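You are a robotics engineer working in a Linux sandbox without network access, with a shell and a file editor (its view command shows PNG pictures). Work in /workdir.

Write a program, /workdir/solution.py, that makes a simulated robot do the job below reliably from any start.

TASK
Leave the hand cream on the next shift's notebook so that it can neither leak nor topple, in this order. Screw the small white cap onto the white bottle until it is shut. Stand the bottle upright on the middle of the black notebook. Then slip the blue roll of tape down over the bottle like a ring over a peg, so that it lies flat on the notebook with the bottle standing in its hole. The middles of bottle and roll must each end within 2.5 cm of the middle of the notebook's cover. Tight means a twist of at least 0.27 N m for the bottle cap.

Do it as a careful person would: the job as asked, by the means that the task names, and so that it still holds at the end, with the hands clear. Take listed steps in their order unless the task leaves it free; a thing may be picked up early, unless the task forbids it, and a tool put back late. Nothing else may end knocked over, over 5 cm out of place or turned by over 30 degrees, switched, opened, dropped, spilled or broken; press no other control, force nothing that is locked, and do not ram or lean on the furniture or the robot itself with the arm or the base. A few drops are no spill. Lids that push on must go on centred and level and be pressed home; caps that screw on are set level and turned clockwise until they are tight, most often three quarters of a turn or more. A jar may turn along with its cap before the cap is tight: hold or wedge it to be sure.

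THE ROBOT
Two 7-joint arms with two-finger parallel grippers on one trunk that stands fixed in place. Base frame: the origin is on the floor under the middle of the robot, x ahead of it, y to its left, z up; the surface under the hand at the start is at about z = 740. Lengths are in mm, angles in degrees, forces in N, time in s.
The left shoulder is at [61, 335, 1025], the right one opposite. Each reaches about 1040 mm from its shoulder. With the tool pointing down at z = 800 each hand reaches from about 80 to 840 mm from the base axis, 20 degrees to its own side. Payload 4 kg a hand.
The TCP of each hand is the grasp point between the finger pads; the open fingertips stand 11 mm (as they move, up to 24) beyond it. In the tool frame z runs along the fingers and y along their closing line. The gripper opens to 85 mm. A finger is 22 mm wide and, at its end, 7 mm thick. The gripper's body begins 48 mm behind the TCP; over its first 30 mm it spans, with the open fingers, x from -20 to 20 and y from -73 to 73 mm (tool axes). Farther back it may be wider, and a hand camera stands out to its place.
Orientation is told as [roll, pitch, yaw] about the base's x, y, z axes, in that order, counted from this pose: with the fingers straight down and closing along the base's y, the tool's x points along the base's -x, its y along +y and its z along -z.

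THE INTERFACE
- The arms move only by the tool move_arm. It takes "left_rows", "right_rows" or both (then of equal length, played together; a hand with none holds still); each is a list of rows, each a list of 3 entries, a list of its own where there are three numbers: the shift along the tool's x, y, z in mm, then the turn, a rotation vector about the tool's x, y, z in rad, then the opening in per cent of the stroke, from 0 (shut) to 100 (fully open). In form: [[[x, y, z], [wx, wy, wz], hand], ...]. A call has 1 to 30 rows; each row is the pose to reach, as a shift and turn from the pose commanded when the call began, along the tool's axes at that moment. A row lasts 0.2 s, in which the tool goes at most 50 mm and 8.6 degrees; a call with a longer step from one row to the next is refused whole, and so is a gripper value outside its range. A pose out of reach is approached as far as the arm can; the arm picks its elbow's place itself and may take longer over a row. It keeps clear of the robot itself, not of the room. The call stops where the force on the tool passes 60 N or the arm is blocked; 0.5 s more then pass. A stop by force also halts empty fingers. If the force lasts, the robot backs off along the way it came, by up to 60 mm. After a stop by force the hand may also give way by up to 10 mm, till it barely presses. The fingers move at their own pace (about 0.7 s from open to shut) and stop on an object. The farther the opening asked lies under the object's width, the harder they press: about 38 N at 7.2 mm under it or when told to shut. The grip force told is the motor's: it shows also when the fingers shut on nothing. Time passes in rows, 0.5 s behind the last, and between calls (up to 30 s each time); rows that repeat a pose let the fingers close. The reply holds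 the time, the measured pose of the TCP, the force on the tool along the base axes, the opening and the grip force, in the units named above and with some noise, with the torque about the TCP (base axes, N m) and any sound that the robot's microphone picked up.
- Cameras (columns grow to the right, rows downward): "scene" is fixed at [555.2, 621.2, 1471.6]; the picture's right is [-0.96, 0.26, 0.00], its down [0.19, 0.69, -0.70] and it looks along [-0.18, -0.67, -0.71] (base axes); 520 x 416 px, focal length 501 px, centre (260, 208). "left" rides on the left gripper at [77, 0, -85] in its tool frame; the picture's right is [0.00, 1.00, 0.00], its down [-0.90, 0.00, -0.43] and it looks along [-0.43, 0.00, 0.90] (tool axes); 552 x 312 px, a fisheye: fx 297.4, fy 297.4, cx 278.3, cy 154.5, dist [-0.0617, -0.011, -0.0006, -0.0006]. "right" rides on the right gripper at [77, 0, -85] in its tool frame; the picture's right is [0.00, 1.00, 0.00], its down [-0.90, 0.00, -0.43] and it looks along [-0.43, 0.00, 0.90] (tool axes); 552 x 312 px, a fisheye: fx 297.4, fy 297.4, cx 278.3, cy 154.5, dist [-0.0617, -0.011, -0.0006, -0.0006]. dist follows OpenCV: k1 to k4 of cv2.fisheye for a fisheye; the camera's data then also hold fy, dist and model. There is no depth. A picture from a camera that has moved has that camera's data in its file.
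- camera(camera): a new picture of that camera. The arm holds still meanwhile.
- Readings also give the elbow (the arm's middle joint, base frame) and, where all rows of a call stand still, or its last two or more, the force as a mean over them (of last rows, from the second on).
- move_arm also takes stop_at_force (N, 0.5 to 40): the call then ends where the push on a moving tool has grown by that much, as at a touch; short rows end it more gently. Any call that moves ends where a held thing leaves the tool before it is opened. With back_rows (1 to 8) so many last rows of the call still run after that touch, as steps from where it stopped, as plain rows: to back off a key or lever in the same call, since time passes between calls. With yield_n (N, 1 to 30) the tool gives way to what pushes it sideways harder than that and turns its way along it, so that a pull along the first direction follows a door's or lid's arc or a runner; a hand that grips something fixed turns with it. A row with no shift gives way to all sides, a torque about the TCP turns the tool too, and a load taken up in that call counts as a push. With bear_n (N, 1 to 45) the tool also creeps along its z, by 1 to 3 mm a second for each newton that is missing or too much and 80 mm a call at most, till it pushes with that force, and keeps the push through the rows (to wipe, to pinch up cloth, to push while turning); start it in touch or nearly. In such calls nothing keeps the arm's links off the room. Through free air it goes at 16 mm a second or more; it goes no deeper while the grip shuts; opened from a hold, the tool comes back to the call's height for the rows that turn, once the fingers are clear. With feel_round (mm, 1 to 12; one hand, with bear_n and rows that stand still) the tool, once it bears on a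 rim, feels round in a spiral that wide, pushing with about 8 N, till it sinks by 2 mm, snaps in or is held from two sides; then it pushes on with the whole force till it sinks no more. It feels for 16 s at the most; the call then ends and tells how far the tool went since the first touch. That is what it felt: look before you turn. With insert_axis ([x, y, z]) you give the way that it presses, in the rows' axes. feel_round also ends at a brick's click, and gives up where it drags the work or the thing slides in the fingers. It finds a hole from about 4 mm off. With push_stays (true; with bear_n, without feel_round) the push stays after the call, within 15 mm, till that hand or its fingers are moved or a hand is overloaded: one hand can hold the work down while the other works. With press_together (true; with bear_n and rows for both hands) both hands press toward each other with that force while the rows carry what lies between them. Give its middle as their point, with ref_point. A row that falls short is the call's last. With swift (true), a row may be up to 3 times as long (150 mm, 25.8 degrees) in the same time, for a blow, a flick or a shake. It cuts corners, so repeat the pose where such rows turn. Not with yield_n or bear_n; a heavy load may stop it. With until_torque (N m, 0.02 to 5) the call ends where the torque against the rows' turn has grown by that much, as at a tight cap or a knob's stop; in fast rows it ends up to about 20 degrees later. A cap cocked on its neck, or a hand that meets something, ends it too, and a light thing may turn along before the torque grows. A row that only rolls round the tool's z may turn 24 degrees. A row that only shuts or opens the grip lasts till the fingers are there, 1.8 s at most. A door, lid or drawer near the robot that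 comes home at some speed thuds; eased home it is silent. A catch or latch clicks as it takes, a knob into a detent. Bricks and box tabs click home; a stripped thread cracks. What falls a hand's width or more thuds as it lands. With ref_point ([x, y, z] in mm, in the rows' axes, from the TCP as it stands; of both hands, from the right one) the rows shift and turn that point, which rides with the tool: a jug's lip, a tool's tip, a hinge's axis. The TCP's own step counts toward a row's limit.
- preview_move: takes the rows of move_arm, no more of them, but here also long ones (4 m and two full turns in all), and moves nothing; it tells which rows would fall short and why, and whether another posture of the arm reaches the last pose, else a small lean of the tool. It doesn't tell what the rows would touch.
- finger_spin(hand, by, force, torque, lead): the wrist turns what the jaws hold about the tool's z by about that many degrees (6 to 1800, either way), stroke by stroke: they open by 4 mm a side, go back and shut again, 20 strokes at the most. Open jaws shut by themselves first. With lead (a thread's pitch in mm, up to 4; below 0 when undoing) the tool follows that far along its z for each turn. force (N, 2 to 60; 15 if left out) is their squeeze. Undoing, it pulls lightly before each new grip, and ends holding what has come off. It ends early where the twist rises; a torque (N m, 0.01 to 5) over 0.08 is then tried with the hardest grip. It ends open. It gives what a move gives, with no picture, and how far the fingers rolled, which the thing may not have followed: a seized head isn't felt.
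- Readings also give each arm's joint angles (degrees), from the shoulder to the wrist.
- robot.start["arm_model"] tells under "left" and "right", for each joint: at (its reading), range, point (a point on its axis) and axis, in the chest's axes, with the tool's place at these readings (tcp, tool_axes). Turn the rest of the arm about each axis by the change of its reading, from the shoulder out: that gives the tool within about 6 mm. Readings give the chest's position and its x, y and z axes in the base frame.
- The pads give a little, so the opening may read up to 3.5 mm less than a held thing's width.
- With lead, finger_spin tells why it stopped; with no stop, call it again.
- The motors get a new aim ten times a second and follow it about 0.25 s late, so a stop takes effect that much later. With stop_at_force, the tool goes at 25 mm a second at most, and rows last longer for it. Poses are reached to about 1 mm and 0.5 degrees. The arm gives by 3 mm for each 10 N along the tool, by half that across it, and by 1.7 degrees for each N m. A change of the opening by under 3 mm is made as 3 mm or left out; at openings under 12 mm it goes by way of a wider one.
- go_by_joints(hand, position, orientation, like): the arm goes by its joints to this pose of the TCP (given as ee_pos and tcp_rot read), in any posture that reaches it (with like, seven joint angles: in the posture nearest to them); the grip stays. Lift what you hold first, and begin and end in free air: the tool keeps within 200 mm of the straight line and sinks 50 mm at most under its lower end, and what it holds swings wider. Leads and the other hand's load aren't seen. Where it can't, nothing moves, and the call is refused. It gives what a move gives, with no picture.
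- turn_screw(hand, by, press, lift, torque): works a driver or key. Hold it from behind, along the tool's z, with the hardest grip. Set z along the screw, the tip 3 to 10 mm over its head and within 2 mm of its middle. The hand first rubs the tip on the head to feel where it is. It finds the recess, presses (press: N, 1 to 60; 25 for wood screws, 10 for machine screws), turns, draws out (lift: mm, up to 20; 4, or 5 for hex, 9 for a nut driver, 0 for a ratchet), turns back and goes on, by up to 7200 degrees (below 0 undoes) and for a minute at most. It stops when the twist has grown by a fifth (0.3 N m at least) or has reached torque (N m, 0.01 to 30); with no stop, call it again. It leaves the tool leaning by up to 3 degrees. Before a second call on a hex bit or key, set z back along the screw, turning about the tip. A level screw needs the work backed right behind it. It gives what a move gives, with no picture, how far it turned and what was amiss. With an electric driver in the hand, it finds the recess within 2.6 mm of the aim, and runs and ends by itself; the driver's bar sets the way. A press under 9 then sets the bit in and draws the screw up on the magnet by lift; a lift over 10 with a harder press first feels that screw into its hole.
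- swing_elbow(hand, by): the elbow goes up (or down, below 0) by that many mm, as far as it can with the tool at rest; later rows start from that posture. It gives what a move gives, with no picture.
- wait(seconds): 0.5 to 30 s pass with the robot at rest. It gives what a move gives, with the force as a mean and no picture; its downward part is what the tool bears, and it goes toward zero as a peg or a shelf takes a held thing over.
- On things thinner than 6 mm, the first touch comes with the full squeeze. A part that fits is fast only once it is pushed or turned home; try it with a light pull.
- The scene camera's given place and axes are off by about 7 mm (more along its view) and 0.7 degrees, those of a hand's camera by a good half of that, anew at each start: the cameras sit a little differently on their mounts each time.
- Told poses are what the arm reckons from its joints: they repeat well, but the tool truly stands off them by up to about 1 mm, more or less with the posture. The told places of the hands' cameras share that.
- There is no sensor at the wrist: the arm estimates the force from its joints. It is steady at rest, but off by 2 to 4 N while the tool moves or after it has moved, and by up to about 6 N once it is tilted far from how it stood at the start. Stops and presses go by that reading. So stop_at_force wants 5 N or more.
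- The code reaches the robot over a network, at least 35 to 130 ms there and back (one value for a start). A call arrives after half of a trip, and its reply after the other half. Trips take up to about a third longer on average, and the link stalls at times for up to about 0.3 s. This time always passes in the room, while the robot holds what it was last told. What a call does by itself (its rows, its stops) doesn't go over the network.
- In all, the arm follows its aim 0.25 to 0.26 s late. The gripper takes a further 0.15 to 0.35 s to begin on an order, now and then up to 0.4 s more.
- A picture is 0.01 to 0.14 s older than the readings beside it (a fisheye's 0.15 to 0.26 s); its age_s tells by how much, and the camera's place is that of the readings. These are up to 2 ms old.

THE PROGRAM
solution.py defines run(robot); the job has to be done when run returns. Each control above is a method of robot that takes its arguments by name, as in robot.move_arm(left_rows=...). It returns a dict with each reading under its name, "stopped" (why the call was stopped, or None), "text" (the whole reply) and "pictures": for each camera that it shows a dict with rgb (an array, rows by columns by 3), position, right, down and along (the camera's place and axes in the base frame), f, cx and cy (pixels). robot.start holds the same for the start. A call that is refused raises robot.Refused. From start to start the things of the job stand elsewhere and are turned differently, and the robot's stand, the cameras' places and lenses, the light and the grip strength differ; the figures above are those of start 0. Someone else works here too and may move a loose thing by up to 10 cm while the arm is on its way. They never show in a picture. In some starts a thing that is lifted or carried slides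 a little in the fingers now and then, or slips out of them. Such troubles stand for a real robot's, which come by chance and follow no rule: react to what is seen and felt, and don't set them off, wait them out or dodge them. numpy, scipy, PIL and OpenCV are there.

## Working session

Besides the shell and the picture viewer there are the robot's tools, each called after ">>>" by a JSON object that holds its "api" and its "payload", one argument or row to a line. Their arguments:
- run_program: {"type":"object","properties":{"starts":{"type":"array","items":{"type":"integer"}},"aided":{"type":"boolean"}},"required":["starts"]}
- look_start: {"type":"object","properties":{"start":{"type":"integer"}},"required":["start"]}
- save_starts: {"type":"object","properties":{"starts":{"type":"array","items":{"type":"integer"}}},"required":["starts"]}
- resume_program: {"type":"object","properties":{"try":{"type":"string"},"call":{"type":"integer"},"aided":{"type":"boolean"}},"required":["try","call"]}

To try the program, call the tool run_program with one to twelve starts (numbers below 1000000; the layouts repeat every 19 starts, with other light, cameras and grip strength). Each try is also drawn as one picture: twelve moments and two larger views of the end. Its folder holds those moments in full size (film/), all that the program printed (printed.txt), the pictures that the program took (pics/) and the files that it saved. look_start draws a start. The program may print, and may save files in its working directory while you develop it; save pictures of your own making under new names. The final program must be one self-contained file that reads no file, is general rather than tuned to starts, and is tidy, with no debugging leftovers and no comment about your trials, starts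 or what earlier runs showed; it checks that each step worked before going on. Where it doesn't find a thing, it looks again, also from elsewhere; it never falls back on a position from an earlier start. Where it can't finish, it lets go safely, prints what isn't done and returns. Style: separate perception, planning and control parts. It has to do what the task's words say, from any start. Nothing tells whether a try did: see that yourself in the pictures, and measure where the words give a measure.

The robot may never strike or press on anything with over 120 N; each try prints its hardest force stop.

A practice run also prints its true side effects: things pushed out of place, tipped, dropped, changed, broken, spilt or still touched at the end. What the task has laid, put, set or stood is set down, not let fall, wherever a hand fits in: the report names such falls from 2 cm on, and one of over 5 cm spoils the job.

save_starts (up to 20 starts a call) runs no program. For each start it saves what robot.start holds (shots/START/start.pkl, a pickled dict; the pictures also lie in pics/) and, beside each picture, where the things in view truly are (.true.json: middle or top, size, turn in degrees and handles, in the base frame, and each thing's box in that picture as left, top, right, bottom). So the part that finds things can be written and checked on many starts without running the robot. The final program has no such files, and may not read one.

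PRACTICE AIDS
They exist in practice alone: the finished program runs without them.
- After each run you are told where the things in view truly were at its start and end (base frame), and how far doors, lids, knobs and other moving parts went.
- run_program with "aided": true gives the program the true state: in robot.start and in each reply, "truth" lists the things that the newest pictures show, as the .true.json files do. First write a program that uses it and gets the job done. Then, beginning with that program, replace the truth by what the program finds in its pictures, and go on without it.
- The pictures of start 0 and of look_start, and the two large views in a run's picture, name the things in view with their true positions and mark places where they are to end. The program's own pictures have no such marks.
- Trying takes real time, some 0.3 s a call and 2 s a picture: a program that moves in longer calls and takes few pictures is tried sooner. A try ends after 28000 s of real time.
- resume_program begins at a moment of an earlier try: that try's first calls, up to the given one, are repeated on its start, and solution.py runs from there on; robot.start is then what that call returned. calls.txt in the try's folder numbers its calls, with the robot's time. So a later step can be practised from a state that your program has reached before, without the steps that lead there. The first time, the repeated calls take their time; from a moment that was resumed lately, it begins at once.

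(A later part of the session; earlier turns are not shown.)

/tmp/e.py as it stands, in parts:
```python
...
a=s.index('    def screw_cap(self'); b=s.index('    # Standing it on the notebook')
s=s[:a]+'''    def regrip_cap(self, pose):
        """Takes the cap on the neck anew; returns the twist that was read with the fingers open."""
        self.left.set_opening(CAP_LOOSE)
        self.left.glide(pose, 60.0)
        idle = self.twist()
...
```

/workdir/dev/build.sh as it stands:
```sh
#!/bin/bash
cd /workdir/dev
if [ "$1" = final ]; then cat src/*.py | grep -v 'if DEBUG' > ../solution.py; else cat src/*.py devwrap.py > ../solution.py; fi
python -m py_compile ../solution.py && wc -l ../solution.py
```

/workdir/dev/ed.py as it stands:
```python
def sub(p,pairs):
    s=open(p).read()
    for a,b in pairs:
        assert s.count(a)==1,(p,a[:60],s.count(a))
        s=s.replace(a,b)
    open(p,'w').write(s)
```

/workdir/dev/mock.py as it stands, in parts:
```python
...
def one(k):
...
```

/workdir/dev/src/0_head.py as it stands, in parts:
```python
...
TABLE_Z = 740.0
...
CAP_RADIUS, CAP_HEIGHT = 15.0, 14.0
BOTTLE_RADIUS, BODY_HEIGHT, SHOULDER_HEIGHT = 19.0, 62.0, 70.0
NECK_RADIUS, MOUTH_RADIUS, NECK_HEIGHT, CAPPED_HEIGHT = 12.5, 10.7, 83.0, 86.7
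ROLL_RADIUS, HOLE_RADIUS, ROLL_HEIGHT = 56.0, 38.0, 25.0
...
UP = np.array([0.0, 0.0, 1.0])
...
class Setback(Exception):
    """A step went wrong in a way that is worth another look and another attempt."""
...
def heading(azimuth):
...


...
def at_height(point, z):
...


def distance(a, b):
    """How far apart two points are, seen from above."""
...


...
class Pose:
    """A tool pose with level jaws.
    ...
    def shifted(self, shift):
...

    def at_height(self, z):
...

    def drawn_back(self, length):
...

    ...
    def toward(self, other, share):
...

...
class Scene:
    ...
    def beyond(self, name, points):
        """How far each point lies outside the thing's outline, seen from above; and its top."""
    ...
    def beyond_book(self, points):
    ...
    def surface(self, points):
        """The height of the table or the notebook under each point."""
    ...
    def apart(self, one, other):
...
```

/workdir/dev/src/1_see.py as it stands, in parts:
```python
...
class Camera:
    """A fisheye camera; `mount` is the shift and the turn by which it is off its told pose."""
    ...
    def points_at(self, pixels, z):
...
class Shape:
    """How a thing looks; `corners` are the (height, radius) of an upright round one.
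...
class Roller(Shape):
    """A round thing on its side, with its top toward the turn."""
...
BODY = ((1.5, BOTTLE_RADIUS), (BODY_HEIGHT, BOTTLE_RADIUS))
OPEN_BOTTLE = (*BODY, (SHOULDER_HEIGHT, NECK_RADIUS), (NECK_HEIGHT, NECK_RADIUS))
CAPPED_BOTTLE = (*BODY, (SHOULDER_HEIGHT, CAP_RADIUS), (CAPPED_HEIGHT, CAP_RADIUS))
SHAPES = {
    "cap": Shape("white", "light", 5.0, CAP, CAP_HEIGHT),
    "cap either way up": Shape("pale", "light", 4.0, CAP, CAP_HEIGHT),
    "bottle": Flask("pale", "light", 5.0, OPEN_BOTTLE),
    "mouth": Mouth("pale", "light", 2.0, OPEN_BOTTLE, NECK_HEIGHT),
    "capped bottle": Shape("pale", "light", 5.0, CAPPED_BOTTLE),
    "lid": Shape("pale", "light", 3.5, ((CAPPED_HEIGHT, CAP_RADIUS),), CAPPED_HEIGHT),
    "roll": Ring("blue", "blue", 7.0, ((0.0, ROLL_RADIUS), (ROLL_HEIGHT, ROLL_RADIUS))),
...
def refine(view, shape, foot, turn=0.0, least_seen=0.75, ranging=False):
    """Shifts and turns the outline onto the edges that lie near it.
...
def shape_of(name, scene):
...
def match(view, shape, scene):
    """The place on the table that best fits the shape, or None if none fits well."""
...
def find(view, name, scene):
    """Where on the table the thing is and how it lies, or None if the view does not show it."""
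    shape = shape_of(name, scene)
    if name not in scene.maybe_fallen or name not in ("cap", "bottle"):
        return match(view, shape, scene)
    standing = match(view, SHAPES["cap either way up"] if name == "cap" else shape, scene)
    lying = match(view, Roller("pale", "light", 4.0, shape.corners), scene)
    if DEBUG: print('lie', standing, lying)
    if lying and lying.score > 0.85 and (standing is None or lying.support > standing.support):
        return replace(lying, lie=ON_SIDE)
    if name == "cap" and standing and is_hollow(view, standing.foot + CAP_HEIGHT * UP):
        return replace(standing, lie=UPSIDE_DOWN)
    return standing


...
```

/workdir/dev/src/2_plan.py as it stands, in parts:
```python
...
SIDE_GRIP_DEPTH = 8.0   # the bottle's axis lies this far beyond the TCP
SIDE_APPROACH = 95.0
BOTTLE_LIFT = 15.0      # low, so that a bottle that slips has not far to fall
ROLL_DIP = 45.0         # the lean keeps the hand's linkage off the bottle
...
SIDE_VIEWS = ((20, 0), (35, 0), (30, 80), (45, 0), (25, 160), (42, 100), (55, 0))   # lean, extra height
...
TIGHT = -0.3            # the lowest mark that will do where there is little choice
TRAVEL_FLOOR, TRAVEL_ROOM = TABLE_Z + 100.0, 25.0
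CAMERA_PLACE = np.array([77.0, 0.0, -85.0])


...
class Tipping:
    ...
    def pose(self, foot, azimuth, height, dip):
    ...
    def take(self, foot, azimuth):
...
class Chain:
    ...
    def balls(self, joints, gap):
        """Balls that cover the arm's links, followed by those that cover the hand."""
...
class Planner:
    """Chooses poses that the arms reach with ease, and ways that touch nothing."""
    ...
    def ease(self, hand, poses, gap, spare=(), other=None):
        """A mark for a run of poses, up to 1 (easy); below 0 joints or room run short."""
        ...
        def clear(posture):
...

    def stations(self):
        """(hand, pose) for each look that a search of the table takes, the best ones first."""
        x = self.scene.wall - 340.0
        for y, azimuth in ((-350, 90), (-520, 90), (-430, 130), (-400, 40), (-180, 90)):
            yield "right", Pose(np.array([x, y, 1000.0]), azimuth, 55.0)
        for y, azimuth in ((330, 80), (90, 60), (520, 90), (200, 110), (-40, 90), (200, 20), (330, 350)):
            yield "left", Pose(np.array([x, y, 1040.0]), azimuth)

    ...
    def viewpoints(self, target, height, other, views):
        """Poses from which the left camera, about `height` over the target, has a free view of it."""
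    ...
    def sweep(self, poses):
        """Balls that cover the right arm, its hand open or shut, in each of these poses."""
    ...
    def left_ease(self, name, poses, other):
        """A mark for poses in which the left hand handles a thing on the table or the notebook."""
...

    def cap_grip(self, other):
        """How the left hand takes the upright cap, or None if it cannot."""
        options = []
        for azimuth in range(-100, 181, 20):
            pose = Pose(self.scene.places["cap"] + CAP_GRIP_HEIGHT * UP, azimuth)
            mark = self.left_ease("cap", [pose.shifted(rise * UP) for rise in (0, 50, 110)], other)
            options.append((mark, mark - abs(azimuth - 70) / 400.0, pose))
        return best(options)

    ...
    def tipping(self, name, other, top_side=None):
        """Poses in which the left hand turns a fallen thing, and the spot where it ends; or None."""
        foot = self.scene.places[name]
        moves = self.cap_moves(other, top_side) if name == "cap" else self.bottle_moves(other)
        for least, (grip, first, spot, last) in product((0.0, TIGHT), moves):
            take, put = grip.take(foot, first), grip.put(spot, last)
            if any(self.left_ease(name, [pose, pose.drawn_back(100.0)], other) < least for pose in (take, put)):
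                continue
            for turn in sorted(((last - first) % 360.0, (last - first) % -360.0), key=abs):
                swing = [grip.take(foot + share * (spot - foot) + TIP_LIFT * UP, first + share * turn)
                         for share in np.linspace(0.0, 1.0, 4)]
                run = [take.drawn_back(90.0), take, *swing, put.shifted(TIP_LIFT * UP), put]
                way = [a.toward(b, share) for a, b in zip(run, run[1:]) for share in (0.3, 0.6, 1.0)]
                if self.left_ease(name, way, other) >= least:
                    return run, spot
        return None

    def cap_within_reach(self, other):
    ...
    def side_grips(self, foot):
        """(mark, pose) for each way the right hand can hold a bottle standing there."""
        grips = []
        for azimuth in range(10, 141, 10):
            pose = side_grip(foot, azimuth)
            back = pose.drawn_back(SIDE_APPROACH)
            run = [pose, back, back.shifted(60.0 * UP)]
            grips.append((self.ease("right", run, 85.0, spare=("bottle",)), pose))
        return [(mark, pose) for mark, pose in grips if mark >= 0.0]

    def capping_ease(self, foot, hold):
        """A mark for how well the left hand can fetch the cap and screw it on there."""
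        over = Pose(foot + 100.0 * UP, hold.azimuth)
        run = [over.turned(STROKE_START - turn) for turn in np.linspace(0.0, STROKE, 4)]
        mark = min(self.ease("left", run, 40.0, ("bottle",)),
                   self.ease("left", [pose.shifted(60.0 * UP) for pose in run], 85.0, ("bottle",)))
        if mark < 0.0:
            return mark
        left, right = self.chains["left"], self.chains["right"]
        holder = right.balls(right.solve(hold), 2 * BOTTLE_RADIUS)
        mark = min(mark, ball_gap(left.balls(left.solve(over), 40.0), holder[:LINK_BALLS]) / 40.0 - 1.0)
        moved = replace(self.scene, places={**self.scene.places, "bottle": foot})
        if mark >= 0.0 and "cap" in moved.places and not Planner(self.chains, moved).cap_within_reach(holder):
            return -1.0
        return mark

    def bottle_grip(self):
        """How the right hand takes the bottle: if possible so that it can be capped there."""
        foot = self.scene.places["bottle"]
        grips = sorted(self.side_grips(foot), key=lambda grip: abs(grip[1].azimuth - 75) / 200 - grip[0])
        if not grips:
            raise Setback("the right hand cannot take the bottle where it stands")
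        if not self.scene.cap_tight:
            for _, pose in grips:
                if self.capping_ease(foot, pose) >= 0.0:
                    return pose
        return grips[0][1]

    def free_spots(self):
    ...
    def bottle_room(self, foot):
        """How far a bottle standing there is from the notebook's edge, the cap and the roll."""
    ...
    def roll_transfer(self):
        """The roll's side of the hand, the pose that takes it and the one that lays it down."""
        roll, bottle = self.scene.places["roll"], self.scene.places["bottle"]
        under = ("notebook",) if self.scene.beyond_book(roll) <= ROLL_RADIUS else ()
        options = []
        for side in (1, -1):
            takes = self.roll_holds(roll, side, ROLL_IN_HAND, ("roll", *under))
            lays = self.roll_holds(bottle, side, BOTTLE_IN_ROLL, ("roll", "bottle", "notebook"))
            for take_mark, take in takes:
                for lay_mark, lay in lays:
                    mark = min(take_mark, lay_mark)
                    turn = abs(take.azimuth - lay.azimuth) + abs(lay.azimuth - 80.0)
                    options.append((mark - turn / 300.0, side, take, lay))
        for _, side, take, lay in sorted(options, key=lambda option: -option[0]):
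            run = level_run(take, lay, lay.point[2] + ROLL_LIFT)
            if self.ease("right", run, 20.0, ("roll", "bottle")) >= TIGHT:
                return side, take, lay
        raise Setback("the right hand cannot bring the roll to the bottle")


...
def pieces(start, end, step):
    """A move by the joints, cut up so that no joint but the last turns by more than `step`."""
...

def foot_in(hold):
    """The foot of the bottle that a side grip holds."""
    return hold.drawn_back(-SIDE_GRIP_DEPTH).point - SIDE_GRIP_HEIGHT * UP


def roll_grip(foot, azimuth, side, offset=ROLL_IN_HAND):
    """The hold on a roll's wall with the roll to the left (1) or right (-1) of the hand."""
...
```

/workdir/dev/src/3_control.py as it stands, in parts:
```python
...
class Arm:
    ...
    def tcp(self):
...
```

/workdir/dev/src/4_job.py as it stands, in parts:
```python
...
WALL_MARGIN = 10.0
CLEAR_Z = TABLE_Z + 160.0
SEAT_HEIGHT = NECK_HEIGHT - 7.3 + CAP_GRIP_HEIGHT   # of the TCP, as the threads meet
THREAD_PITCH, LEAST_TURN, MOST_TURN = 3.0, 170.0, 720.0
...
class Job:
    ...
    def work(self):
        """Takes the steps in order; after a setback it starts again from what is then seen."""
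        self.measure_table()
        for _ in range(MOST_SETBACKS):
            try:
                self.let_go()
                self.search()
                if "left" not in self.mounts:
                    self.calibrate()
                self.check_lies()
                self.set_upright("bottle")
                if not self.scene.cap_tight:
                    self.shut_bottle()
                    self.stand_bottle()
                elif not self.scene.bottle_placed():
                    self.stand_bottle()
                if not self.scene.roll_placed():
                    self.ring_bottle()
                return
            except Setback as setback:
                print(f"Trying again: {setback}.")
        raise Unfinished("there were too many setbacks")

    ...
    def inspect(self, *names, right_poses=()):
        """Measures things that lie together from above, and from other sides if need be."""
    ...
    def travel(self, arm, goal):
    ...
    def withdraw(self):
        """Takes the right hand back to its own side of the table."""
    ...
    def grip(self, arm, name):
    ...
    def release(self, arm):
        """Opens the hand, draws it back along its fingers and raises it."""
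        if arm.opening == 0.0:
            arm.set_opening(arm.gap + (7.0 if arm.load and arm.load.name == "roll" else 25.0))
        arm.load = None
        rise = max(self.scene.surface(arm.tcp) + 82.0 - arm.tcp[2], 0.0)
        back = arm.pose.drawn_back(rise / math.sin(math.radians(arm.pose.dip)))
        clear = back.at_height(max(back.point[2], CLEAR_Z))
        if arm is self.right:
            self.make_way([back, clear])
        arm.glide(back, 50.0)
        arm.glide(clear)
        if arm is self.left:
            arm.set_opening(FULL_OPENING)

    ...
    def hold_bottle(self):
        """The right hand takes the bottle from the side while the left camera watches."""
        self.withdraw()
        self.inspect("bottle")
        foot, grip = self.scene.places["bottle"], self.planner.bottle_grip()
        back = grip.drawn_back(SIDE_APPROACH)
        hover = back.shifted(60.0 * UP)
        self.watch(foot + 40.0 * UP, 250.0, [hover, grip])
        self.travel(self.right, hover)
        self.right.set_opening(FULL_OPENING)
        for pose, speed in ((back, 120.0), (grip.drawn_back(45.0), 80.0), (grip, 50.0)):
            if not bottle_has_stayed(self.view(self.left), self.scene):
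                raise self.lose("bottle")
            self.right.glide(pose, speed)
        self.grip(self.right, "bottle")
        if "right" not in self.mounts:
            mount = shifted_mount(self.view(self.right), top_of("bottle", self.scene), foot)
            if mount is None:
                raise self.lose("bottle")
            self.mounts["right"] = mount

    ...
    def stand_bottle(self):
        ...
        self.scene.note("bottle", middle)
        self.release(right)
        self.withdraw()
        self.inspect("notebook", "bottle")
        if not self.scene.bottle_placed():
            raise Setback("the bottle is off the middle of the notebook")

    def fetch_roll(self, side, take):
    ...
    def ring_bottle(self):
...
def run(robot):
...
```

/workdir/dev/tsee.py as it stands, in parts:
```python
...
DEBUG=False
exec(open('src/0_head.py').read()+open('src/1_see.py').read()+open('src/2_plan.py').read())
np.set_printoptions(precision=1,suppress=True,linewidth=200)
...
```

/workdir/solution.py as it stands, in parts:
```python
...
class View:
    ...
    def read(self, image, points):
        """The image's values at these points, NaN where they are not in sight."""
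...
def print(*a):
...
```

```bash
cd /workdir/dev; export OMP_NUM_THREADS=1 OPENBLAS_NUM_THREADS=1; rm -rf src_v3; cp -r src src_v3; python - <<'EOF'
from ed import sub
sub('src/1_see.py',[
('''CAPPED_BOTTLE = (*BODY, (SHOULDER_HEIGHT, CAP_RADIUS), (CAPPED_HEIGHT, CAP_RADIUS))
''','''CAPPED_BOTTLE = (*BODY, (SHOULDER_HEIGHT, CAP_RADIUS), (CAPPED_HEIGHT, CAP_RADIUS))
ABOVE_ROLL = ((ROLL_HEIGHT + 4.0, BOTTLE_RADIUS), *CAPPED_BOTTLE[1:])
'''),
('''    "lid": Shape(''','''    "ringed bottle": Shape("pale", "light", 5.0, ABOVE_ROLL, BODY_HEIGHT),
    "lid": Shape('''),
('''    shape = shape_of(name, scene)
    if name not in scene.maybe_fallen or name not in ("cap", "bottle"):
        return match(view, shape, scene)
    standing = match(view, SHAPES["cap either way up"] if name == "cap" else shape, scene)
    lying = match(view, Roller("pale", "light", 4.0, shape.corners), scene)
''','''    shape, in_doubt = shape_of(name, scene), name in scene.maybe_fallen & {"cap", "bottle"}
    standing = match(view, SHAPES["cap either way up"] if in_doubt and name == "cap" else shape, scene)
    if standing is None and name == "bottle" and scene.apart("roll", "notebook") < ROLL_RADIUS:
        standing = match(view, SHAPES["ringed bottle"], scene)
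    if not in_doubt:
        return standing
    lying = match(view, Roller("pale", "light", 4.0, shape.corners), scene)
'''),
])
sub('src/2_plan.py',[
('''        roll, bottle = self.scene.places["roll"], self.scene.places["bottle"]
''','''        roll, bottle, middle = (self.scene.places[name] for name in ("roll", "bottle", "notebook"))
'''),
('''            for take_mark, take in takes:
                for lay_mark, lay in lays:
                    mark = min(take_mark, lay_mark)
                    turn = abs(take.azimuth - lay.azimuth) + abs(lay.azimuth - 80.0)
                    options.append((mark - turn / 300.0, side, take, lay))
''','''            for (take_mark, take), (lay_mark, lay) in product(takes, lays):
                turn = abs(take.azimuth - lay.azimuth) + abs(lay.azimuth - 80.0)
                off_middle = distance(lay.point, roll_grip(middle, lay.azimuth, side).point)
                options.append((min(take_mark, lay_mark) - turn / 300.0 - off_middle / 40.0, side, take, lay))
'''),
])
sub('src/4_job.py',[
('''                    self.ring_bottle()
                return
''','''                    self.ring_bottle()
                self.check_result()
                return
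'''),
('''        self.release(right)
        self.withdraw()
        self.inspect("notebook", "bottle", "roll")
''','''        self.release(right)

    def check_result(self):
        self.withdraw()
        self.inspect("notebook", "bottle", "roll")
'''),
])
EOF
cat >> tend.py <<'EOF'
EOF
sed -i 's/        out=\[\]/        sc=Scene(**{k:x for k,x in s["scene"].items() if k in Scene.__dataclass_fields__}); sc.turns.setdefault("notebook",s["truth"]["notebook"]["yaw"]); sc.maybe_fallen=set(); f=find(v,"bottle",sc); g=match(v,SHAPES["ringed bottle"],sc); out=[str(f and round(distance(f.foot,foot),1)),str(g and round(distance(g.foot,foot),1))]/; s/for sh in (SHAPES.*$/for sh in ():/' tend.py; python tend.py | awk '{printf "%s/%s/%s ", $3,$4,$6} END{print ""}'; cat src/*.py | grep -v 'if DEBUG' | awk 'length>110{c++} length>100{d++} END{print c, d}'; cat src/*.py | grep -v 'if DEBUG' | awk '{print length}' | sort -n | tail -3
```

```text
20/2.2/2.2 19/1.0/1.1 21/2.3/2.5 19/0.8/1.4 19/0.5/0.7 19/1.2/0.8 35/1.2/1.6 19/0.5/1.0 20/2.2/2.2 34/1.3/1.1 20/1.2/0.8 20/2.3/2.8 34/4.4/4.4 29/5.0/5.2 19/1.6/1.7 19/0.7/0.9 19/1.0/1.4 20/2.4/2.4 35/1.6/1.7 44/0.6/0.6 54/5.7/5.7 20/1.3/1.8 19/1.2/0.4 20/1.8/2.0 33/2.4/2.1 35/2.8/3.1 19/1.5/1.2 20/0.9/1.2 19/2.2/2.4 34/1.2/0.9 
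6 42
113
113
114
```

```bash
cd /workdir/dev; grep -n '' src/*.py | grep -v 'if DEBUG' | awk -F: '{l=$0; sub(/^[^:]*:[^:]*:/,"",l); if(length(l)>105) print $1":"$2":"l}'; cat > lint.py <<'EOF'
import ast,re,collections
src=open('/workdir/solution.py').read(); t=ast.parse(src)
defs=set()
for n in ast.walk(t):
    if isinstance(n,(ast.FunctionDef,ast.ClassDef)): defs.add(n.name)
    if isinstance(n,ast.Name) and isinstance(n.ctx,ast.Store): defs.add(n.id)
    if isinstance(n,ast.Attribute) and isinstance(n.ctx,ast.Store): defs.add(n.attr)
    if isinstance(n,(ast.Import,ast.ImportFrom)): defs|={a.asname or a.name for a in n.names}
used={n.id for n in ast.walk(t) if isinstance(n,ast.Name) and isinstance(n.ctx,ast.Load)}|{n.attr for n in ast.walk(t) if isinstance(n,ast.Attribute) and isinstance(n.ctx,ast.Load)}
print('unused',sorted(defs-used))
import builtins
args={a.arg for n in ast.walk(t) if isinstance(n,ast.arguments) for a in n.args+n.kwonlyargs+[x for x in(n.vararg,n.kwarg) if x]}|{n.name for n in ast.walk(t) if isinstance(n,ast.ExceptHandler)}
print('undefined',sorted({n.id for n in ast.walk(t) if isinstance(n,ast.Name) and isinstance(n.ctx,ast.Load)}-defs-args-set(dir(builtins))))
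for f in ast.walk(t):
    if isinstance(f,ast.FunctionDef):
        loads={n.id for n in ast.walk(f) if isinstance(n,ast.Name) and isinstance(n.ctx,ast.Load)}
        st={n.id for n in ast.walk(f) if isinstance(n,ast.Name) and isinstance(n.ctx,ast.Store)}|{a.arg for a in f.args.args}
        u=[x for x in st-loads if not x.startswith('_') and x!='self']
        if u: print(f.name,u)
print('debug' in src.lower(), 'truth' in src, 'open(' in src, max(map(len,src.split('\n'))))
EOF
./build.sh final; python lint.py
```

```text
src/1_see.py:288:    sighting = max((refine(view, shape, feet[scores[each].argmax()], shape.turns[each]) for each in likely),
src/1_see.py:333:    sighting = max((refine(view, shape, foot + [x, y, 0.0], ranging=ranging) for x in shifts for y in shifts),
src/1_see.py:376:        rims = np.concatenate([Camera(picture, mount).points_at(pixels, z) for picture, pixels, z in samples])
src/2_plan.py:148:            gaps.append((np.hypot(np.maximum(aside, 0.0), np.maximum(centres[:, 2] - top, 0.0)) - radii).min())
src/2_plan.py:186:            if all(map(clear, vias)) and all(clear(posture) for leg in legs for posture in pieces(*leg, 5.0)):
src/2_plan.py:202:            vias = [start + share * (end - start) + self.random.normal(0.0, spread, 7) for share in shares]
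src/2_plan.py:236:            options = [Pose(self.scene.places["cap"] + rise * UP + aside * heading(azimuth + 90), azimuth + turn)
src/2_plan.py:281:            if all(self.left_ease("bottle", [pose, pose.drawn_back(110.0)], other) >= 0.3 for pose in poses):
src/2_plan.py:290:            if any(self.left_ease(name, [pose, pose.drawn_back(100.0)], other) < least for pose in (take, put)):
src/2_plan.py:326:        if mark >= 0.0 and "cap" in moved.places and not Planner(self.chains, moved).cap_within_reach(holder):
src/2_plan.py:348:        spots = [spot for spot in spots if self.bottle_room(spot) >= 25.0 and self.scene.beyond_book(spot) > 0.0]
src/2_plan.py:365:        gaps = [self.scene.beyond(name, foot)[0] - 25.0 for name in ("cap", "roll") if name in self.scene.places]
src/2_plan.py:412:                options.append((min(take_mark, lay_mark) - turn / 300.0 - off_middle / 40.0, side, take, lay))
src/3_control.py:127:        if np.allclose(goal.point, self.aim_point, atol=0.3) and np.allclose(goal.axes, self.aim_axes, atol=0.01):
src/4_job.py:507:        print(f"Done: the cap is tight, the bottle stands {job.scene.apart('bottle', 'notebook'):.0f} mm "
src/4_job.py:508:              f"and the roll lies {job.scene.apart('roll', 'notebook'):.0f} mm from the notebook's middle.")
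1673 ../solution.py
unused ['_', '__init__']
undefined []
False False False 114
```

```bash
cd /workdir/dev; export OMP_NUM_THREADS=1 OPENBLAS_NUM_THREADS=1; python - <<'EOF'
from ed import sub
import re
sub('src/1_see.py',[
('''    sighting = max((refine(view, shape, feet[scores[each].argmax()], shape.turns[each]) for each in likely),
                   key=lambda sighting: sighting.score + sighting.support)
''','''    fits = [refine(view, shape, feet[scores[each].argmax()], shape.turns[each]) for each in likely]
    sighting = max(fits, key=lambda fit: fit.score + fit.support)
'''),
('''    sighting = max((refine(view, shape, foot + [x, y, 0.0], ranging=ranging) for x in shifts for y in shifts),
                   key=lambda sighting: sighting.support)
''','''    fits = [refine(view, shape, foot + [x, y, 0.0], ranging=ranging) for x, y in product(shifts, shifts)]
    sighting = max(fits, key=lambda fit: fit.support)
'''),
('''        rims = np.concatenate([Camera(picture, mount).points_at(pixels, z) for picture, pixels, z in samples])
''','''        rims = np.concatenate([Camera(picture, mount).points_at(pixels, z)
                               for picture, pixels, z in samples])
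'''),
])
sub('src/2_plan.py',[
('''            gaps.append((np.hypot(np.maximum(aside, 0.0), np.maximum(centres[:, 2] - top, 0.0)) - radii).min())
''','''            above = centres[:, 2] - top
            gaps.append((np.hypot(np.maximum(aside, 0.0), np.maximum(above, 0.0)) - radii).min())
'''),
('''            if all(map(clear, vias)) and all(clear(posture) for leg in legs for posture in pieces(*leg, 5.0)):
''','''            if all(map(clear, vias)) and all(all(map(clear, pieces(*leg, 5.0))) for leg in legs):
'''),
('''            vias = [start + share * (end - start) + self.random.normal(0.0, spread, 7) for share in shares]
''','''            vias = [self.random.normal(start + share * (end - start), spread) for share in shares]
'''),
('''            options = [Pose(self.scene.places["cap"] + rise * UP + aside * heading(azimuth + 90), azimuth + turn)
                       for rise in (110.0, 170.0) for turn in (0, 30, -30)]
''','''            under = self.scene.places["cap"] + aside * heading(azimuth + 90)
            options = [Pose(under + rise * UP, azimuth + turn)
                       for rise in (110.0, 170.0) for turn in (0, 30, -30)]
'''),
('''            if all(self.left_ease("bottle", [pose, pose.drawn_back(110.0)], other) >= 0.3 for pose in poses):
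''','''            if self.left_reaches("bottle", poses, 110.0, other, 0.3):
'''),
('''            if any(self.left_ease(name, [pose, pose.drawn_back(100.0)], other) < least for pose in (take, put)):
''','''            if not self.left_reaches(name, (take, put), 100.0, other, least):
'''),
('''    def cap_grip(self, other):
''','''    def left_reaches(self, name, poses, approach, other, least):
        """Whether the left hand can come in along its fingers to each of these poses."""
        return all(self.left_ease(name, [pose, pose.drawn_back(approach)], other) >= least for pose in poses)

    def cap_grip(self, other):
'''),
('''        moved = replace(self.scene, places={**self.scene.places, "bottle": foot})
        if mark >= 0.0 and "cap" in moved.places and not Planner(self.chains, moved).cap_within_reach(holder):
''','''        then = Planner(self.chains, replace(self.scene, places={**self.scene.places, "bottle": foot}))
        if mark >= 0.0 and "cap" in self.scene.places and not then.cap_within_reach(holder):
'''),
('''        spots = [spot for spot in spots if self.bottle_room(spot) >= 25.0 and self.scene.beyond_book(spot) > 0.0]
''','''        spots = [spot for spot in spots
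                 if self.bottle_room(spot) >= 25.0 and self.scene.beyond_book(spot) > 0.0]
'''),
('''        gaps = [self.scene.beyond(name, foot)[0] - 25.0 for name in ("cap", "roll") if name in self.scene.places]
''','''        gaps = [self.scene.beyond(name, foot)[0] - 25.0
                for name in ("cap", "roll") if name in self.scene.places]
'''),
('''                options.append((min(take_mark, lay_mark) - turn / 300.0 - off_middle / 40.0, side, take, lay))
''','''                liking = min(take_mark, lay_mark) - turn / 300.0 - off_middle / 40.0
                options.append((liking, side, take, lay))
'''),
])
sub('src/3_control.py',[
('''        if np.allclose(goal.point, self.aim_point, atol=0.3) and np.allclose(goal.axes, self.aim_axes, atol=0.01):
''','''        if (np.allclose(goal.point, self.aim_point, atol=0.3)
                and np.allclose(goal.axes, self.aim_axes, atol=0.01)):
'''),
])
sub('src/4_job.py',[
('''        print(f"Done: the cap is tight, the bottle stands {job.scene.apart('bottle', 'notebook'):.0f} mm "
              f"and the roll lies {job.scene.apart('roll', 'notebook'):.0f} mm from the notebook's middle.")
''','''        bottle, roll = (job.scene.apart(name, "notebook") for name in ("bottle", "roll"))
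        print(f"Done: the cap is tight, the bottle stands {bottle:.0f} mm "
              f"and the roll lies {roll:.0f} mm from the notebook's middle.")
'''),
])
s=open('src/2_plan.py').read(); s=re.sub(r'\bTIGHT\b','CRAMPED',s).replace('CRAMPED = -0.3            #','CRAMPED = -0.3          #'); open('src/2_plan.py','w').write(s)
EOF
./build.sh final; python lint.py; ./build.sh; (timeout 570 python mock.py 0 19 2>&1 | tail -4) & (FALL=1 timeout 570 python mock.py 19 34 2>&1 | tail -4); wait
```

```text
1685 ../solution.py
unused ['_', '__init__']
undefined []
False False False 109
1737 ../solution.py
bad 0 of 19
30 n238 z1040/1471 wall (-1, 'shut_bottle>set_upright>inspect_lie>watch><genexpr>>try_travel>travel') arm (-5, 'shut_bottle>set_upright>release')  b583,300 n329,-18 r515,-425 c493,131 l0,154
31 n208 z1062/1455 arm (1, 'shut_bottle>set_upright>release') right hand cannot withdraw. | Done: cap is tight, bottle stands 0 mm and roll lies 9 mm from notebook's middle. b467,354 n566,2 r674,-350 c502,181 l1,24
bad 2 of 15
```

```bash
cd /workdir/dev; export OMP_NUM_THREADS=1 OPENBLAS_NUM_THREADS=1; sed -n 1,200p mock.py | cut -c1-260
```

```text
import pickle,json,glob,time,sys,traceback
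DEBUG=False
import os; FALL=int(os.environ.get('FALL',0))
exec(''.join(open(f).read() for f in sorted(glob.glob('src/*.py'))))
np.set_printoptions(precision=0,suppress=True,linewidth=200)
N={'hand cream bottle':'bottle','bottle cap':'cap','masking tape':'roll','notebook':'notebook'}
_View=View
class View(_View):
    def __init__(s,picture,mount,blockers):
        picture=dict(picture); s.picture=picture
        small=dict(picture,f=picture['f']/4,fy=picture['fy']/4,cx=picture['cx']/4,cy=picture['cy']/4)
        s.camera=Camera(small,mount); s.free_depth=s.depth_of(blockers,(78,138)); s.maps={'one':np.ones((78,138))}
def seen(view,name,scene):
    sh=shape_of(name,scene); t=W.T.places[name]
    if W.T.lies[name]==ON_SIDE: sh=Roller('','',4.,sh.corners)
    P,n=sh.outline(view.camera.eye,t[None],W.T.turns[name])
    return np.isfinite(view.sample('one',P-sh.band*n)*view.sample('one',P+sh.band*n)).mean()
def find(view,name,scene):
    f=seen(view,name,scene)
    return Sighting(W.T.places[name].copy(),W.T.turns[name]%(180 if name=='cap' else 360),min(1,f/.75),1,W.T.lies[name]) if f>.6 else None
def shows_lid(v,f): return True
def shifted_mount(*a): return np.zeros(6)
def bottle_has_stayed(view,scene,name='bottle',tol=7):
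    f=seen(view,name,scene); W.vis.append((round(f,2),name))
    return f>.3 and distance(W.T.places[name],scene.places[name])<tol
def track(view,name,foot,reach): return foot
def fit_mount(v,f): W.ncal=len(v); return np.zeros(6)
def find_wall(v): return W.T.wall+4
class World:
    Refused=type('Refused',(Exception,),{})
    def __init__(s,k,seed=None):
        s.start=st=pickle.load(open(f'../shots/{k%19}/start.pkl','rb')); T={}
        for f in glob.glob(f'../shots/{k%19}/pics/*.true.json'):
            for t in json.load(open(f))['things']: T[N[t['name']]]=t
        wall=835 if T['cap']['centre'][0]>540 else 785
        s.T=Scene(wall,{n:at_height(t['centre'],740) for n,t in T.items()},{n:t['yaw'] for n,t in T.items()},{n:UPRIGHT for n in T})
        if k>=19:
            rng=np.random.default_rng(k); n=list(T)[rng.integers(4)]; n=sorted(T)[k//19%4]; R={'cap':15,'bottle':19,'roll':56,'notebook':115}
            for _ in range(200):
                p=s.T.places[n]+rng.uniform(60,100)*heading(rng.uniform(0,360))
                if wall-600+R[n]+10<p[0]<wall-R[n]-20 and all(distance(p,q)>R[n]+R[m]+20 for m,q in s.T.places.items() if m!=n): s.T.places[n]=p; break
        s.ch={h:Chain(st['arm_model'][h],np.array(st['chest position'])) for h in('left','right')}
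        s.q={h:np.array(st[h+'_joint angles']) for h in s.ch}; s.gap={h:85. for h in s.ch}; s.held={h:None for h in s.ch}
        s.pose={h:(np.array(st[h+'_ee_pos']),tool_axes(st[h+'_tcp_rot'])) for h in s.ch}; s.turn=0; s.n=0; s.pics=0; s.vis=[]; s.worst=(99,); s.arm=(99,); s.mar=(99,); s.hops=0
        s.drop=FALL; s.rng=np.random.default_rng(k); s.tips=0
        s.init={n:p.copy() for n,p in s.T.places.items()}
    def reply(s,stopped=None):
        r={'stopped':stopped,'text':''}; s.n+=1
        for h in s.ch:
            p,a=s.pose[h]; r.update({h+'_ee_pos':p,h+'_tcp_rot':Rotation.from_matrix(a@FINGERS_DOWN).as_euler('xyz',degrees=True),h+'_joint angles':s.q[h],h+'_finger_gap':s.gap[h],h+'_moment':[0,0,(1 if h=='left' else -1)*max(0,s.turn-245)*.02],h+'_grasp_force
        return r
    def check(s,h):
        import inspect; w=lambda:'>'.join(f.function for f in inspect.stack(0)[::-1] if f.frame.f_locals.get('self').__class__ is Job and f.function!='work')
        B={k:s.ch[k].balls(s.q[k],s.gap[k]) for k in s.ch}; b=B[h]; c=(s.T.wall-b[:,0]-b[:,3]).min()
        if c<s.worst[0]: s.worst=(round(c),w())
        if not (s.held['right']=='bottle' and h=='left' and distance(s.pose['left'][0],s.T.places['bottle'])<10):
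            c=ball_gap(B['left'],B['right'])
            if c<s.arm[0]: s.arm=(round(c),w())
        m=np.minimum(s.q[h]-s.ch[h].low,s.ch[h].high-s.q[h]).min()
        s.top=max(getattr(s,'top',0),s.pose[h][0][2] if h=='left' else 0); s.topr=max(getattr(s,'topr',0),s.pose[h][0][2] if h=='right' else 0)
        if m<s.mar[0]: s.mar=(round(m),w())
    def setpose(s,h,p,a):
        if s.held[h] and not (s.held[h]=='cap' and s.T.cap_on):
            p0,a0=s.pose[h]; n=s.held[h]; s.T.places[n]=p+a@a0.T@(s.T.places[n]-p0)
        elif s.held[h]: s.turn-=math.degrees(Rotation.from_matrix(a@s.pose[h][1].T).as_rotvec()[2])
        s.pose[h]=(p,a); s.check(h)
    def go_by_joints(s,hand,position,orientation,like):
        s.hops+=1
        for q in np.linspace(s.q[hand],like,5)[1:]: s.q[hand]=q; s.setpose(hand,*s.ch[hand].forward(q)[:2])
        return s.reply()
    def move_arm(s,left_rows=None,right_rows=None,stop_at_force=None,**k):
        h,rows=('left',left_rows) if left_rows else ('right',right_rows); p0,a0=s.pose[h]; last=np.zeros(6); assert len(rows)<=30
        for sh,tu,op in rows:
            assert np.linalg.norm(sh-last[:3])<=50 and np.linalg.norm(tu-last[3:])<=math.radians(8.6),(sh,tu); last=np.r_[sh,tu]
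            p,a=p0+a0@sh,a0@Rotation.from_rotvec(tu).as_matrix(); n=s.held[h]
            if stop_at_force and n and s.T.lies[n]==UPRIGHT:
                z=s.T.places[n][2]+p[2]-s.pose[h][0][2]; fl=s.T.surface(s.T.places[n])
                if n=='cap' and s.T.apart('cap','bottle')<5: fl=s.T.places['bottle'][2]+75.7
                if z<fl: s.setpose(h,p+(fl-z)*UP,a); s.T.cap_on|=n=='cap' and fl>800; return s.reply('stopped by touch')
            class P_: point=p; axes=a; dip=90
            q=s.ch[h].solve(P_,s.q[h])
            if q is None or s.ch[h].margin(q)<-8: raise RuntimeError(f'unreachable {h} {p} {q}')
            s.q[h]=q; s.setpose(h,p,a); s.gap[h]=op*.85
            if n=='cap' and s.drop==1 and p[2]>860:
                s.drop=False; s.held[h]=None; s.gap[h]=0; s.T.lies['cap']=['upside down',ON_SIDE][s.rng.integers(2)]; s.T.turns['cap']=s.rng.uniform(0,360)
                while 1:
                    c=at_height(p+s.rng.normal(0,35,3),740)
                    if distance(c,s.T.places['bottle'])>36 and s.T.beyond_book(c)>16: break
                s.T.places['cap']=s.init['cap']=c; s.init['bottle']=s.T.places['bottle']; s.init['lie']=(s.T.lies['cap']==ON_SIDE,s.T.turns['cap']); return s.reply('left the tool')
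            if n=='bottle' and s.drop==2 and h=='right' and s.T.places[n][2]>750 and s.rng.random()<.02:
                s.drop=0; s.held[h]=None; s.gap[h]=0; s.T.lies[n]=ON_SIDE
                while 1:
                    c=at_height(p+s.rng.normal(0,45,3),740); s.T.turns[n]=s.rng.uniform(0,360); pts=c+np.linspace(-25,25,5)[:,None]*heading(s.T.turns[n])
                    if all(s.T.beyond(m,pts)[0].min()>20 for m in('notebook','roll',*(() if s.T.cap_on else('cap',)))) and s.T.wall-590<c[0]<s.T.wall-45: break
                    if s.T.beyond_book(pts).max()<-10: c[2]=753; break
                s.T.places[n]=s.init[n]=c; s.init['turn']=(s.T.turns[n],s.T.cap_on); return s.reply('left the tool')
            if op>0 and n=='bottle' and s.T.lies[n]==ON_SIDE: o=pose_of(p,a); s.T.lies[n]=UPRIGHT if o.dip<50 else ON_SIDE; s.T.turns[n]+=o.azimuth-s.az; c=p+a@[0,0,9.7]; s.T.places[n]=at_height(c,s.T.surface(c))
            if op==0 and not n: s.az=pose_of(p,a).azimuth
            if op>0 and n=='cap' and s.T.lies['cap']!='upright':
                s.tips+=1; s.T.places['cap']=at_height(s.T.places['cap'],740)
                if s.T.lies['cap']=='upside down': s.T.lies['cap'],s.T.turns['cap']=ON_SIDE,pose_of(p,a).azimuth
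                else: s.T.lies['cap']='upright' if heading(s.az)@heading(s.T.turns['cap'])>0 else 'upside down'
            if op==0:
                if not n:
                    n=min((('bottle',) if s.T.lies['bottle']==ON_SIDE else ('cap',)) if h=='left' else('bottle','roll'),key=lambda n:abs(distance(s.T.places[n],p)-{'roll':46}.get(n,5))); s.held[h]=n
                s.gap[h]={'cap':29.3,'bottle':37,'roll':20}[n]
            else: s.held[h]=None
        return s.reply()
    def wait(s,seconds): return s.reply()
    def camera(s,camera):
        p,a=s.pose[camera]; s.pics+=1
        return {'pictures':{camera:dict(s.start['pictures'][camera],position=p+a@CAMERA_PLACE,right=a@[0,1,0],down=a@[-.902,0,-.431],along=a@[-.431,0,.902])}}
def one(k):
    global W; W=World(k); t=time.time(); out=[]
    globals()['print']=lambda *a: out.append(' '.join(map(str,a)))
    try: run(W)
    except Exception: out.append(traceback.format_exc()[-600:])
    del globals()['print']
    out=[o for o in out if 'left the tool' not in o and ('cannot stand the cap' not in o or len(out)>3)]; ok=len(out)==1 and out[0].startswith('Done')
    bad=[f"{n} {v}" for n,v,l in(('wall',W.worst,6),('arm',W.arm,6),('joint',W.mar,3),('vis',min(W.vis,default=(1,)),.5)) if v[0]<l]
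    return ok and not bad,f"{k} n{W.n} z{W.top:.0f}/{W.topr:.0f} {' '.join(bad)} "+('' if ok else ' | '.join(dict.fromkeys(o.replace('Trying again: ','').replace('the ','')[-200:] for o in out if not o.startswith(('Not done','Stopping: there were')))))[:260]+(
if __name__=='__main__':
    from multiprocessing import Pool
    ks=range(int(sys.argv[1]),int(sys.argv[2])) if len(sys.argv)>2 else eval(sys.argv[1]); bad=0
    for ok,t in Pool(2).imap(one,ks):
        bad+=not ok
        if (not ok and bad<=14) or len(sys.argv)>3: print(t[:400],flush=True)
    print('bad',bad,'of',len(ks))
```

```bash
cd /workdir/dev; export OMP_NUM_THREADS=1 OPENBLAS_NUM_THREADS=1; time FALL=1 timeout 575 python mock.py 34 64 2>&1 | cut -c1-260 | tail -12
```

```text
47 n203 z1060/1309 wall (5, 'shut_bottle>set_upright>release') joint (0, 'shut_bottle>set_upright>release')  b459,190 n395,-103 r643,-383 c482,244 l0,271
61 n185 z1040/1445 wall (-3, 'shut_bottle>set_upright>release') joint (0, 'shut_bottle>set_upright>release')  b501,98 n682,80 r479,-325 c490,233 l0,278
bad 2 of 30
real	0m49.776s
user	1m31.126s
sys	0m0.228s
```

```bash
cd /workdir/dev; export OMP_NUM_THREADS=1 OPENBLAS_NUM_THREADS=1; python - <<'EOF'
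from ed import sub
sub('src/2_plan.py',[
('''TRAVEL_FLOOR, TRAVEL_ROOM = TABLE_Z + 100.0, 25.0
''','''TRAVEL_FLOOR, TRAVEL_ROOM = TABLE_Z + 100.0, 25.0
CLEAR_Z = TABLE_Z + 160.0
'''),
('''    def stations(self):
''','''    def retreat(self, pose):
        """The two poses by which an open hand draws back along its fingers and then rises."""
        rise = max(self.scene.surface(pose.point) + 82.0 - pose.point[2], 0.0)
        back = pose.drawn_back(rise / math.sin(math.radians(pose.dip)))
        return back, back.at_height(max(back.point[2], CLEAR_Z))

    def stations(self):
'''),
('''                way = [a.toward(b, share) for a, b in zip(run, run[1:]) for share in (0.3, 0.6, 1.0)]
''','''                stops = [*run, *self.retreat(put)]
                way = [a.toward(b, share) for a, b in zip(stops, stops[1:]) for share in (0.3, 0.6, 1.0)]
'''),
])
sub('src/4_job.py',[
('''CLEAR_Z = TABLE_Z + 160.0
''',''),
('''        rise = max(self.scene.surface(arm.tcp) + 82.0 - arm.tcp[2], 0.0)
        back = arm.pose.drawn_back(rise / math.sin(math.radians(arm.pose.dip)))
        clear = back.at_height(max(back.point[2], CLEAR_Z))
''','''        back, clear = self.planner.retreat(arm.pose)
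'''),
])
EOF
time FALL=1 timeout 575 python mock.py 0 133 2>&1 | cut -c1-300 | tail -16
```

```text
12 n89 z1062/1455  left hand has no view of [467. 354. 780.]. b467,354 n566,2 r674,-350 c536,295 l1,341
31 n206 z1062/1455  right hand cannot withdraw. | Done: cap is tight, bottle stands 0 mm and roll lies 9 mm from notebook's middle. b467,354 n566,2 r674,-350 c502,181 l1,24
47 n498 z1060/1309  left hand cannot stand cap up where it lies. b459,190 n395,-103 r643,-383 c482,244 l0,271
106 n199 z1040/1471  right hand has no clear way to [489. 283. 887.]. | Done: cap is tight, bottle stands 0 mm and roll lies 9 mm from notebook's middle. b583,300 n329,-18 r515,-425 c604,197 l1,15
bad 4 of 133
real	5m29.265s
user	10m22.811s
sys	0m0.459s
```

```bash
cd /workdir/dev; export OMP_NUM_THREADS=1 OPENBLAS_NUM_THREADS=1; cat > /tmp/dbg.py <<'EOF'
import sys,os
sys.argv=['x']; __name__='m'
exec(open('mock.py').read())
import builtins
_w=Job.watch
def watch(self,target,height,right_poses=(),skip=0,views=SIDE_VIEWS):
    try: _w(self,target,height,right_poses,skip,views)
    except Setback:
        other=np.concatenate([self.right.balls(),*self.planner.sweep(right_poses)])
        ps=list(self.planner.viewpoints(target,height,other,views))
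        builtins.print('left at',self.left.pose,self.left.joints,'right',self.right.pose,'rp',right_poses,len(ps),[(p.point,p.azimuth,p.dip) for p in ps[:5]])
        for p in ps[:5]:
            try: self.travel(self.left,p)
            except NoWay as e: builtins.print(e)
        builtins.print([(round(m,2),p.azimuth) for m,p in self.planner.side_grips(self.scene.places['bottle'])])
        os._exit(0)
Job.watch=watch
one(12)
EOF
FALL=1 python -u /tmp/dbg.py
```

```text
left at Pose(point=array([468., 361., 905.]), azimuth=79.99999128434969, dip=90.00017946573455) [-20.  25. -22. 105.  12.  52. -87.] right Pose(point=array([ 439., -350., 1000.]), azimuth=89.99939567608493, dip=55.00035098092813) rp [Pose(point=array([377., 321., 887.]), azimuth=20, dip=22.0), Pose(point=array([460., 351., 791.]), azimuth=20, dip=22.0)] 0 []
[(np.float64(0.44), 20), (np.float64(0.59), 30), (np.float64(0.69), 40), (np.float64(0.74), 50), (np.float64(0.76), 60), (np.float64(0.74), 70), (np.float64(0.68), 80), (np.float64(0.57), 90), (np.float64(0.41), 100), (np.float64(0.16), 110)]
```

```bash
cd /workdir/dev; export OMP_NUM_THREADS=1 OPENBLAS_NUM_THREADS=1; python - <<'EOF'
from ed import sub
sub('src/2_plan.py',[
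('''            back = pose.drawn_back(SIDE_APPROACH)
            run = [pose, back, back.shifted(60.0 * UP)]
            grips.append((self.ease("right", run, 85.0, spare=("bottle",)), pose))
        return [(mark, pose) for mark, pose in grips if mark >= 0.0]
''','''            grips.append((self.ease("right", side_approach(pose)[::-1], 85.0, spare=("bottle",)), pose))
        return [(mark, pose) for mark, pose in grips if mark >= 0.0]

    def can_watch(self, grip):
        """Whether the left camera can watch the bottle while the right hand comes in to this grip."""
        sweep = np.concatenate(self.sweep(side_approach(grip)))
        return any(self.viewpoints(grip.point, WATCH_HEIGHT, sweep, SIDE_VIEWS))
'''),
('''        if not grips:
            raise Setback("the right hand cannot take the bottle where it stands")
        if not self.scene.cap_tight:
            for _, pose in grips:
                if self.capping_ease(foot, pose) >= 0.0:
                    return pose
        return grips[0][1]
''','''        poses = [pose for _, pose in grips if self.can_watch(pose)]
        if not poses:
            raise Setback("the right hand cannot take the bottle where it stands")
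        fitting = (pose for pose in poses if self.scene.cap_tight or self.capping_ease(foot, pose) >= 0.0)
        return next(fitting, poses[0])
'''),
('''def foot_in(hold):
''','''def side_approach(grip):
    """The poses by which a hand comes down and then in to a side grip."""
    back = grip.drawn_back(SIDE_APPROACH)
    return [back.shifted(60.0 * UP), back, grip]


def foot_in(hold):
'''),
('''SIDE_APPROACH = 95.0
''','''SIDE_APPROACH, WATCH_HEIGHT = 95.0, 240.0
'''),
])
sub('src/4_job.py',[
('''        back = grip.drawn_back(SIDE_APPROACH)
        hover = back.shifted(60.0 * UP)
        self.watch(foot + 40.0 * UP, 250.0, [hover, grip])
''','''        hover, back, _ = approach = side_approach(grip)
        self.watch(grip.point, WATCH_HEIGHT, approach)
'''),
])
EOF
FALL=1 python mock.py '[12,31,47,106]' 2>&1 | cut -c1-300; time timeout 560 python mock.py 0 200 2>&1 | cut -c1-300 | tail -16
```

```text
31 n206 z1062/1455  right hand cannot withdraw. | Done: cap is tight, bottle stands 0 mm and roll lies 9 mm from notebook's middle. b467,354 n566,2 r674,-350 c502,181 l1,24
47 n501 z1060/1309  left hand cannot stand cap up where it lies. b459,190 n395,-103 r643,-383 c482,244 l0,271
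bad 2 of 4
bad 0 of 200
real	2m43.713s
user	5m10.090s
sys	0m0.548s
```

```bash
cd /workdir/dev; ./build.sh final; python lint.py; rm -rf src_v4; cp -r src src_v4; cp ../solution.py final_v4.py
```

```text
1696 ../solution.py
unused ['_', '__init__']
undefined []
False False False 109
```

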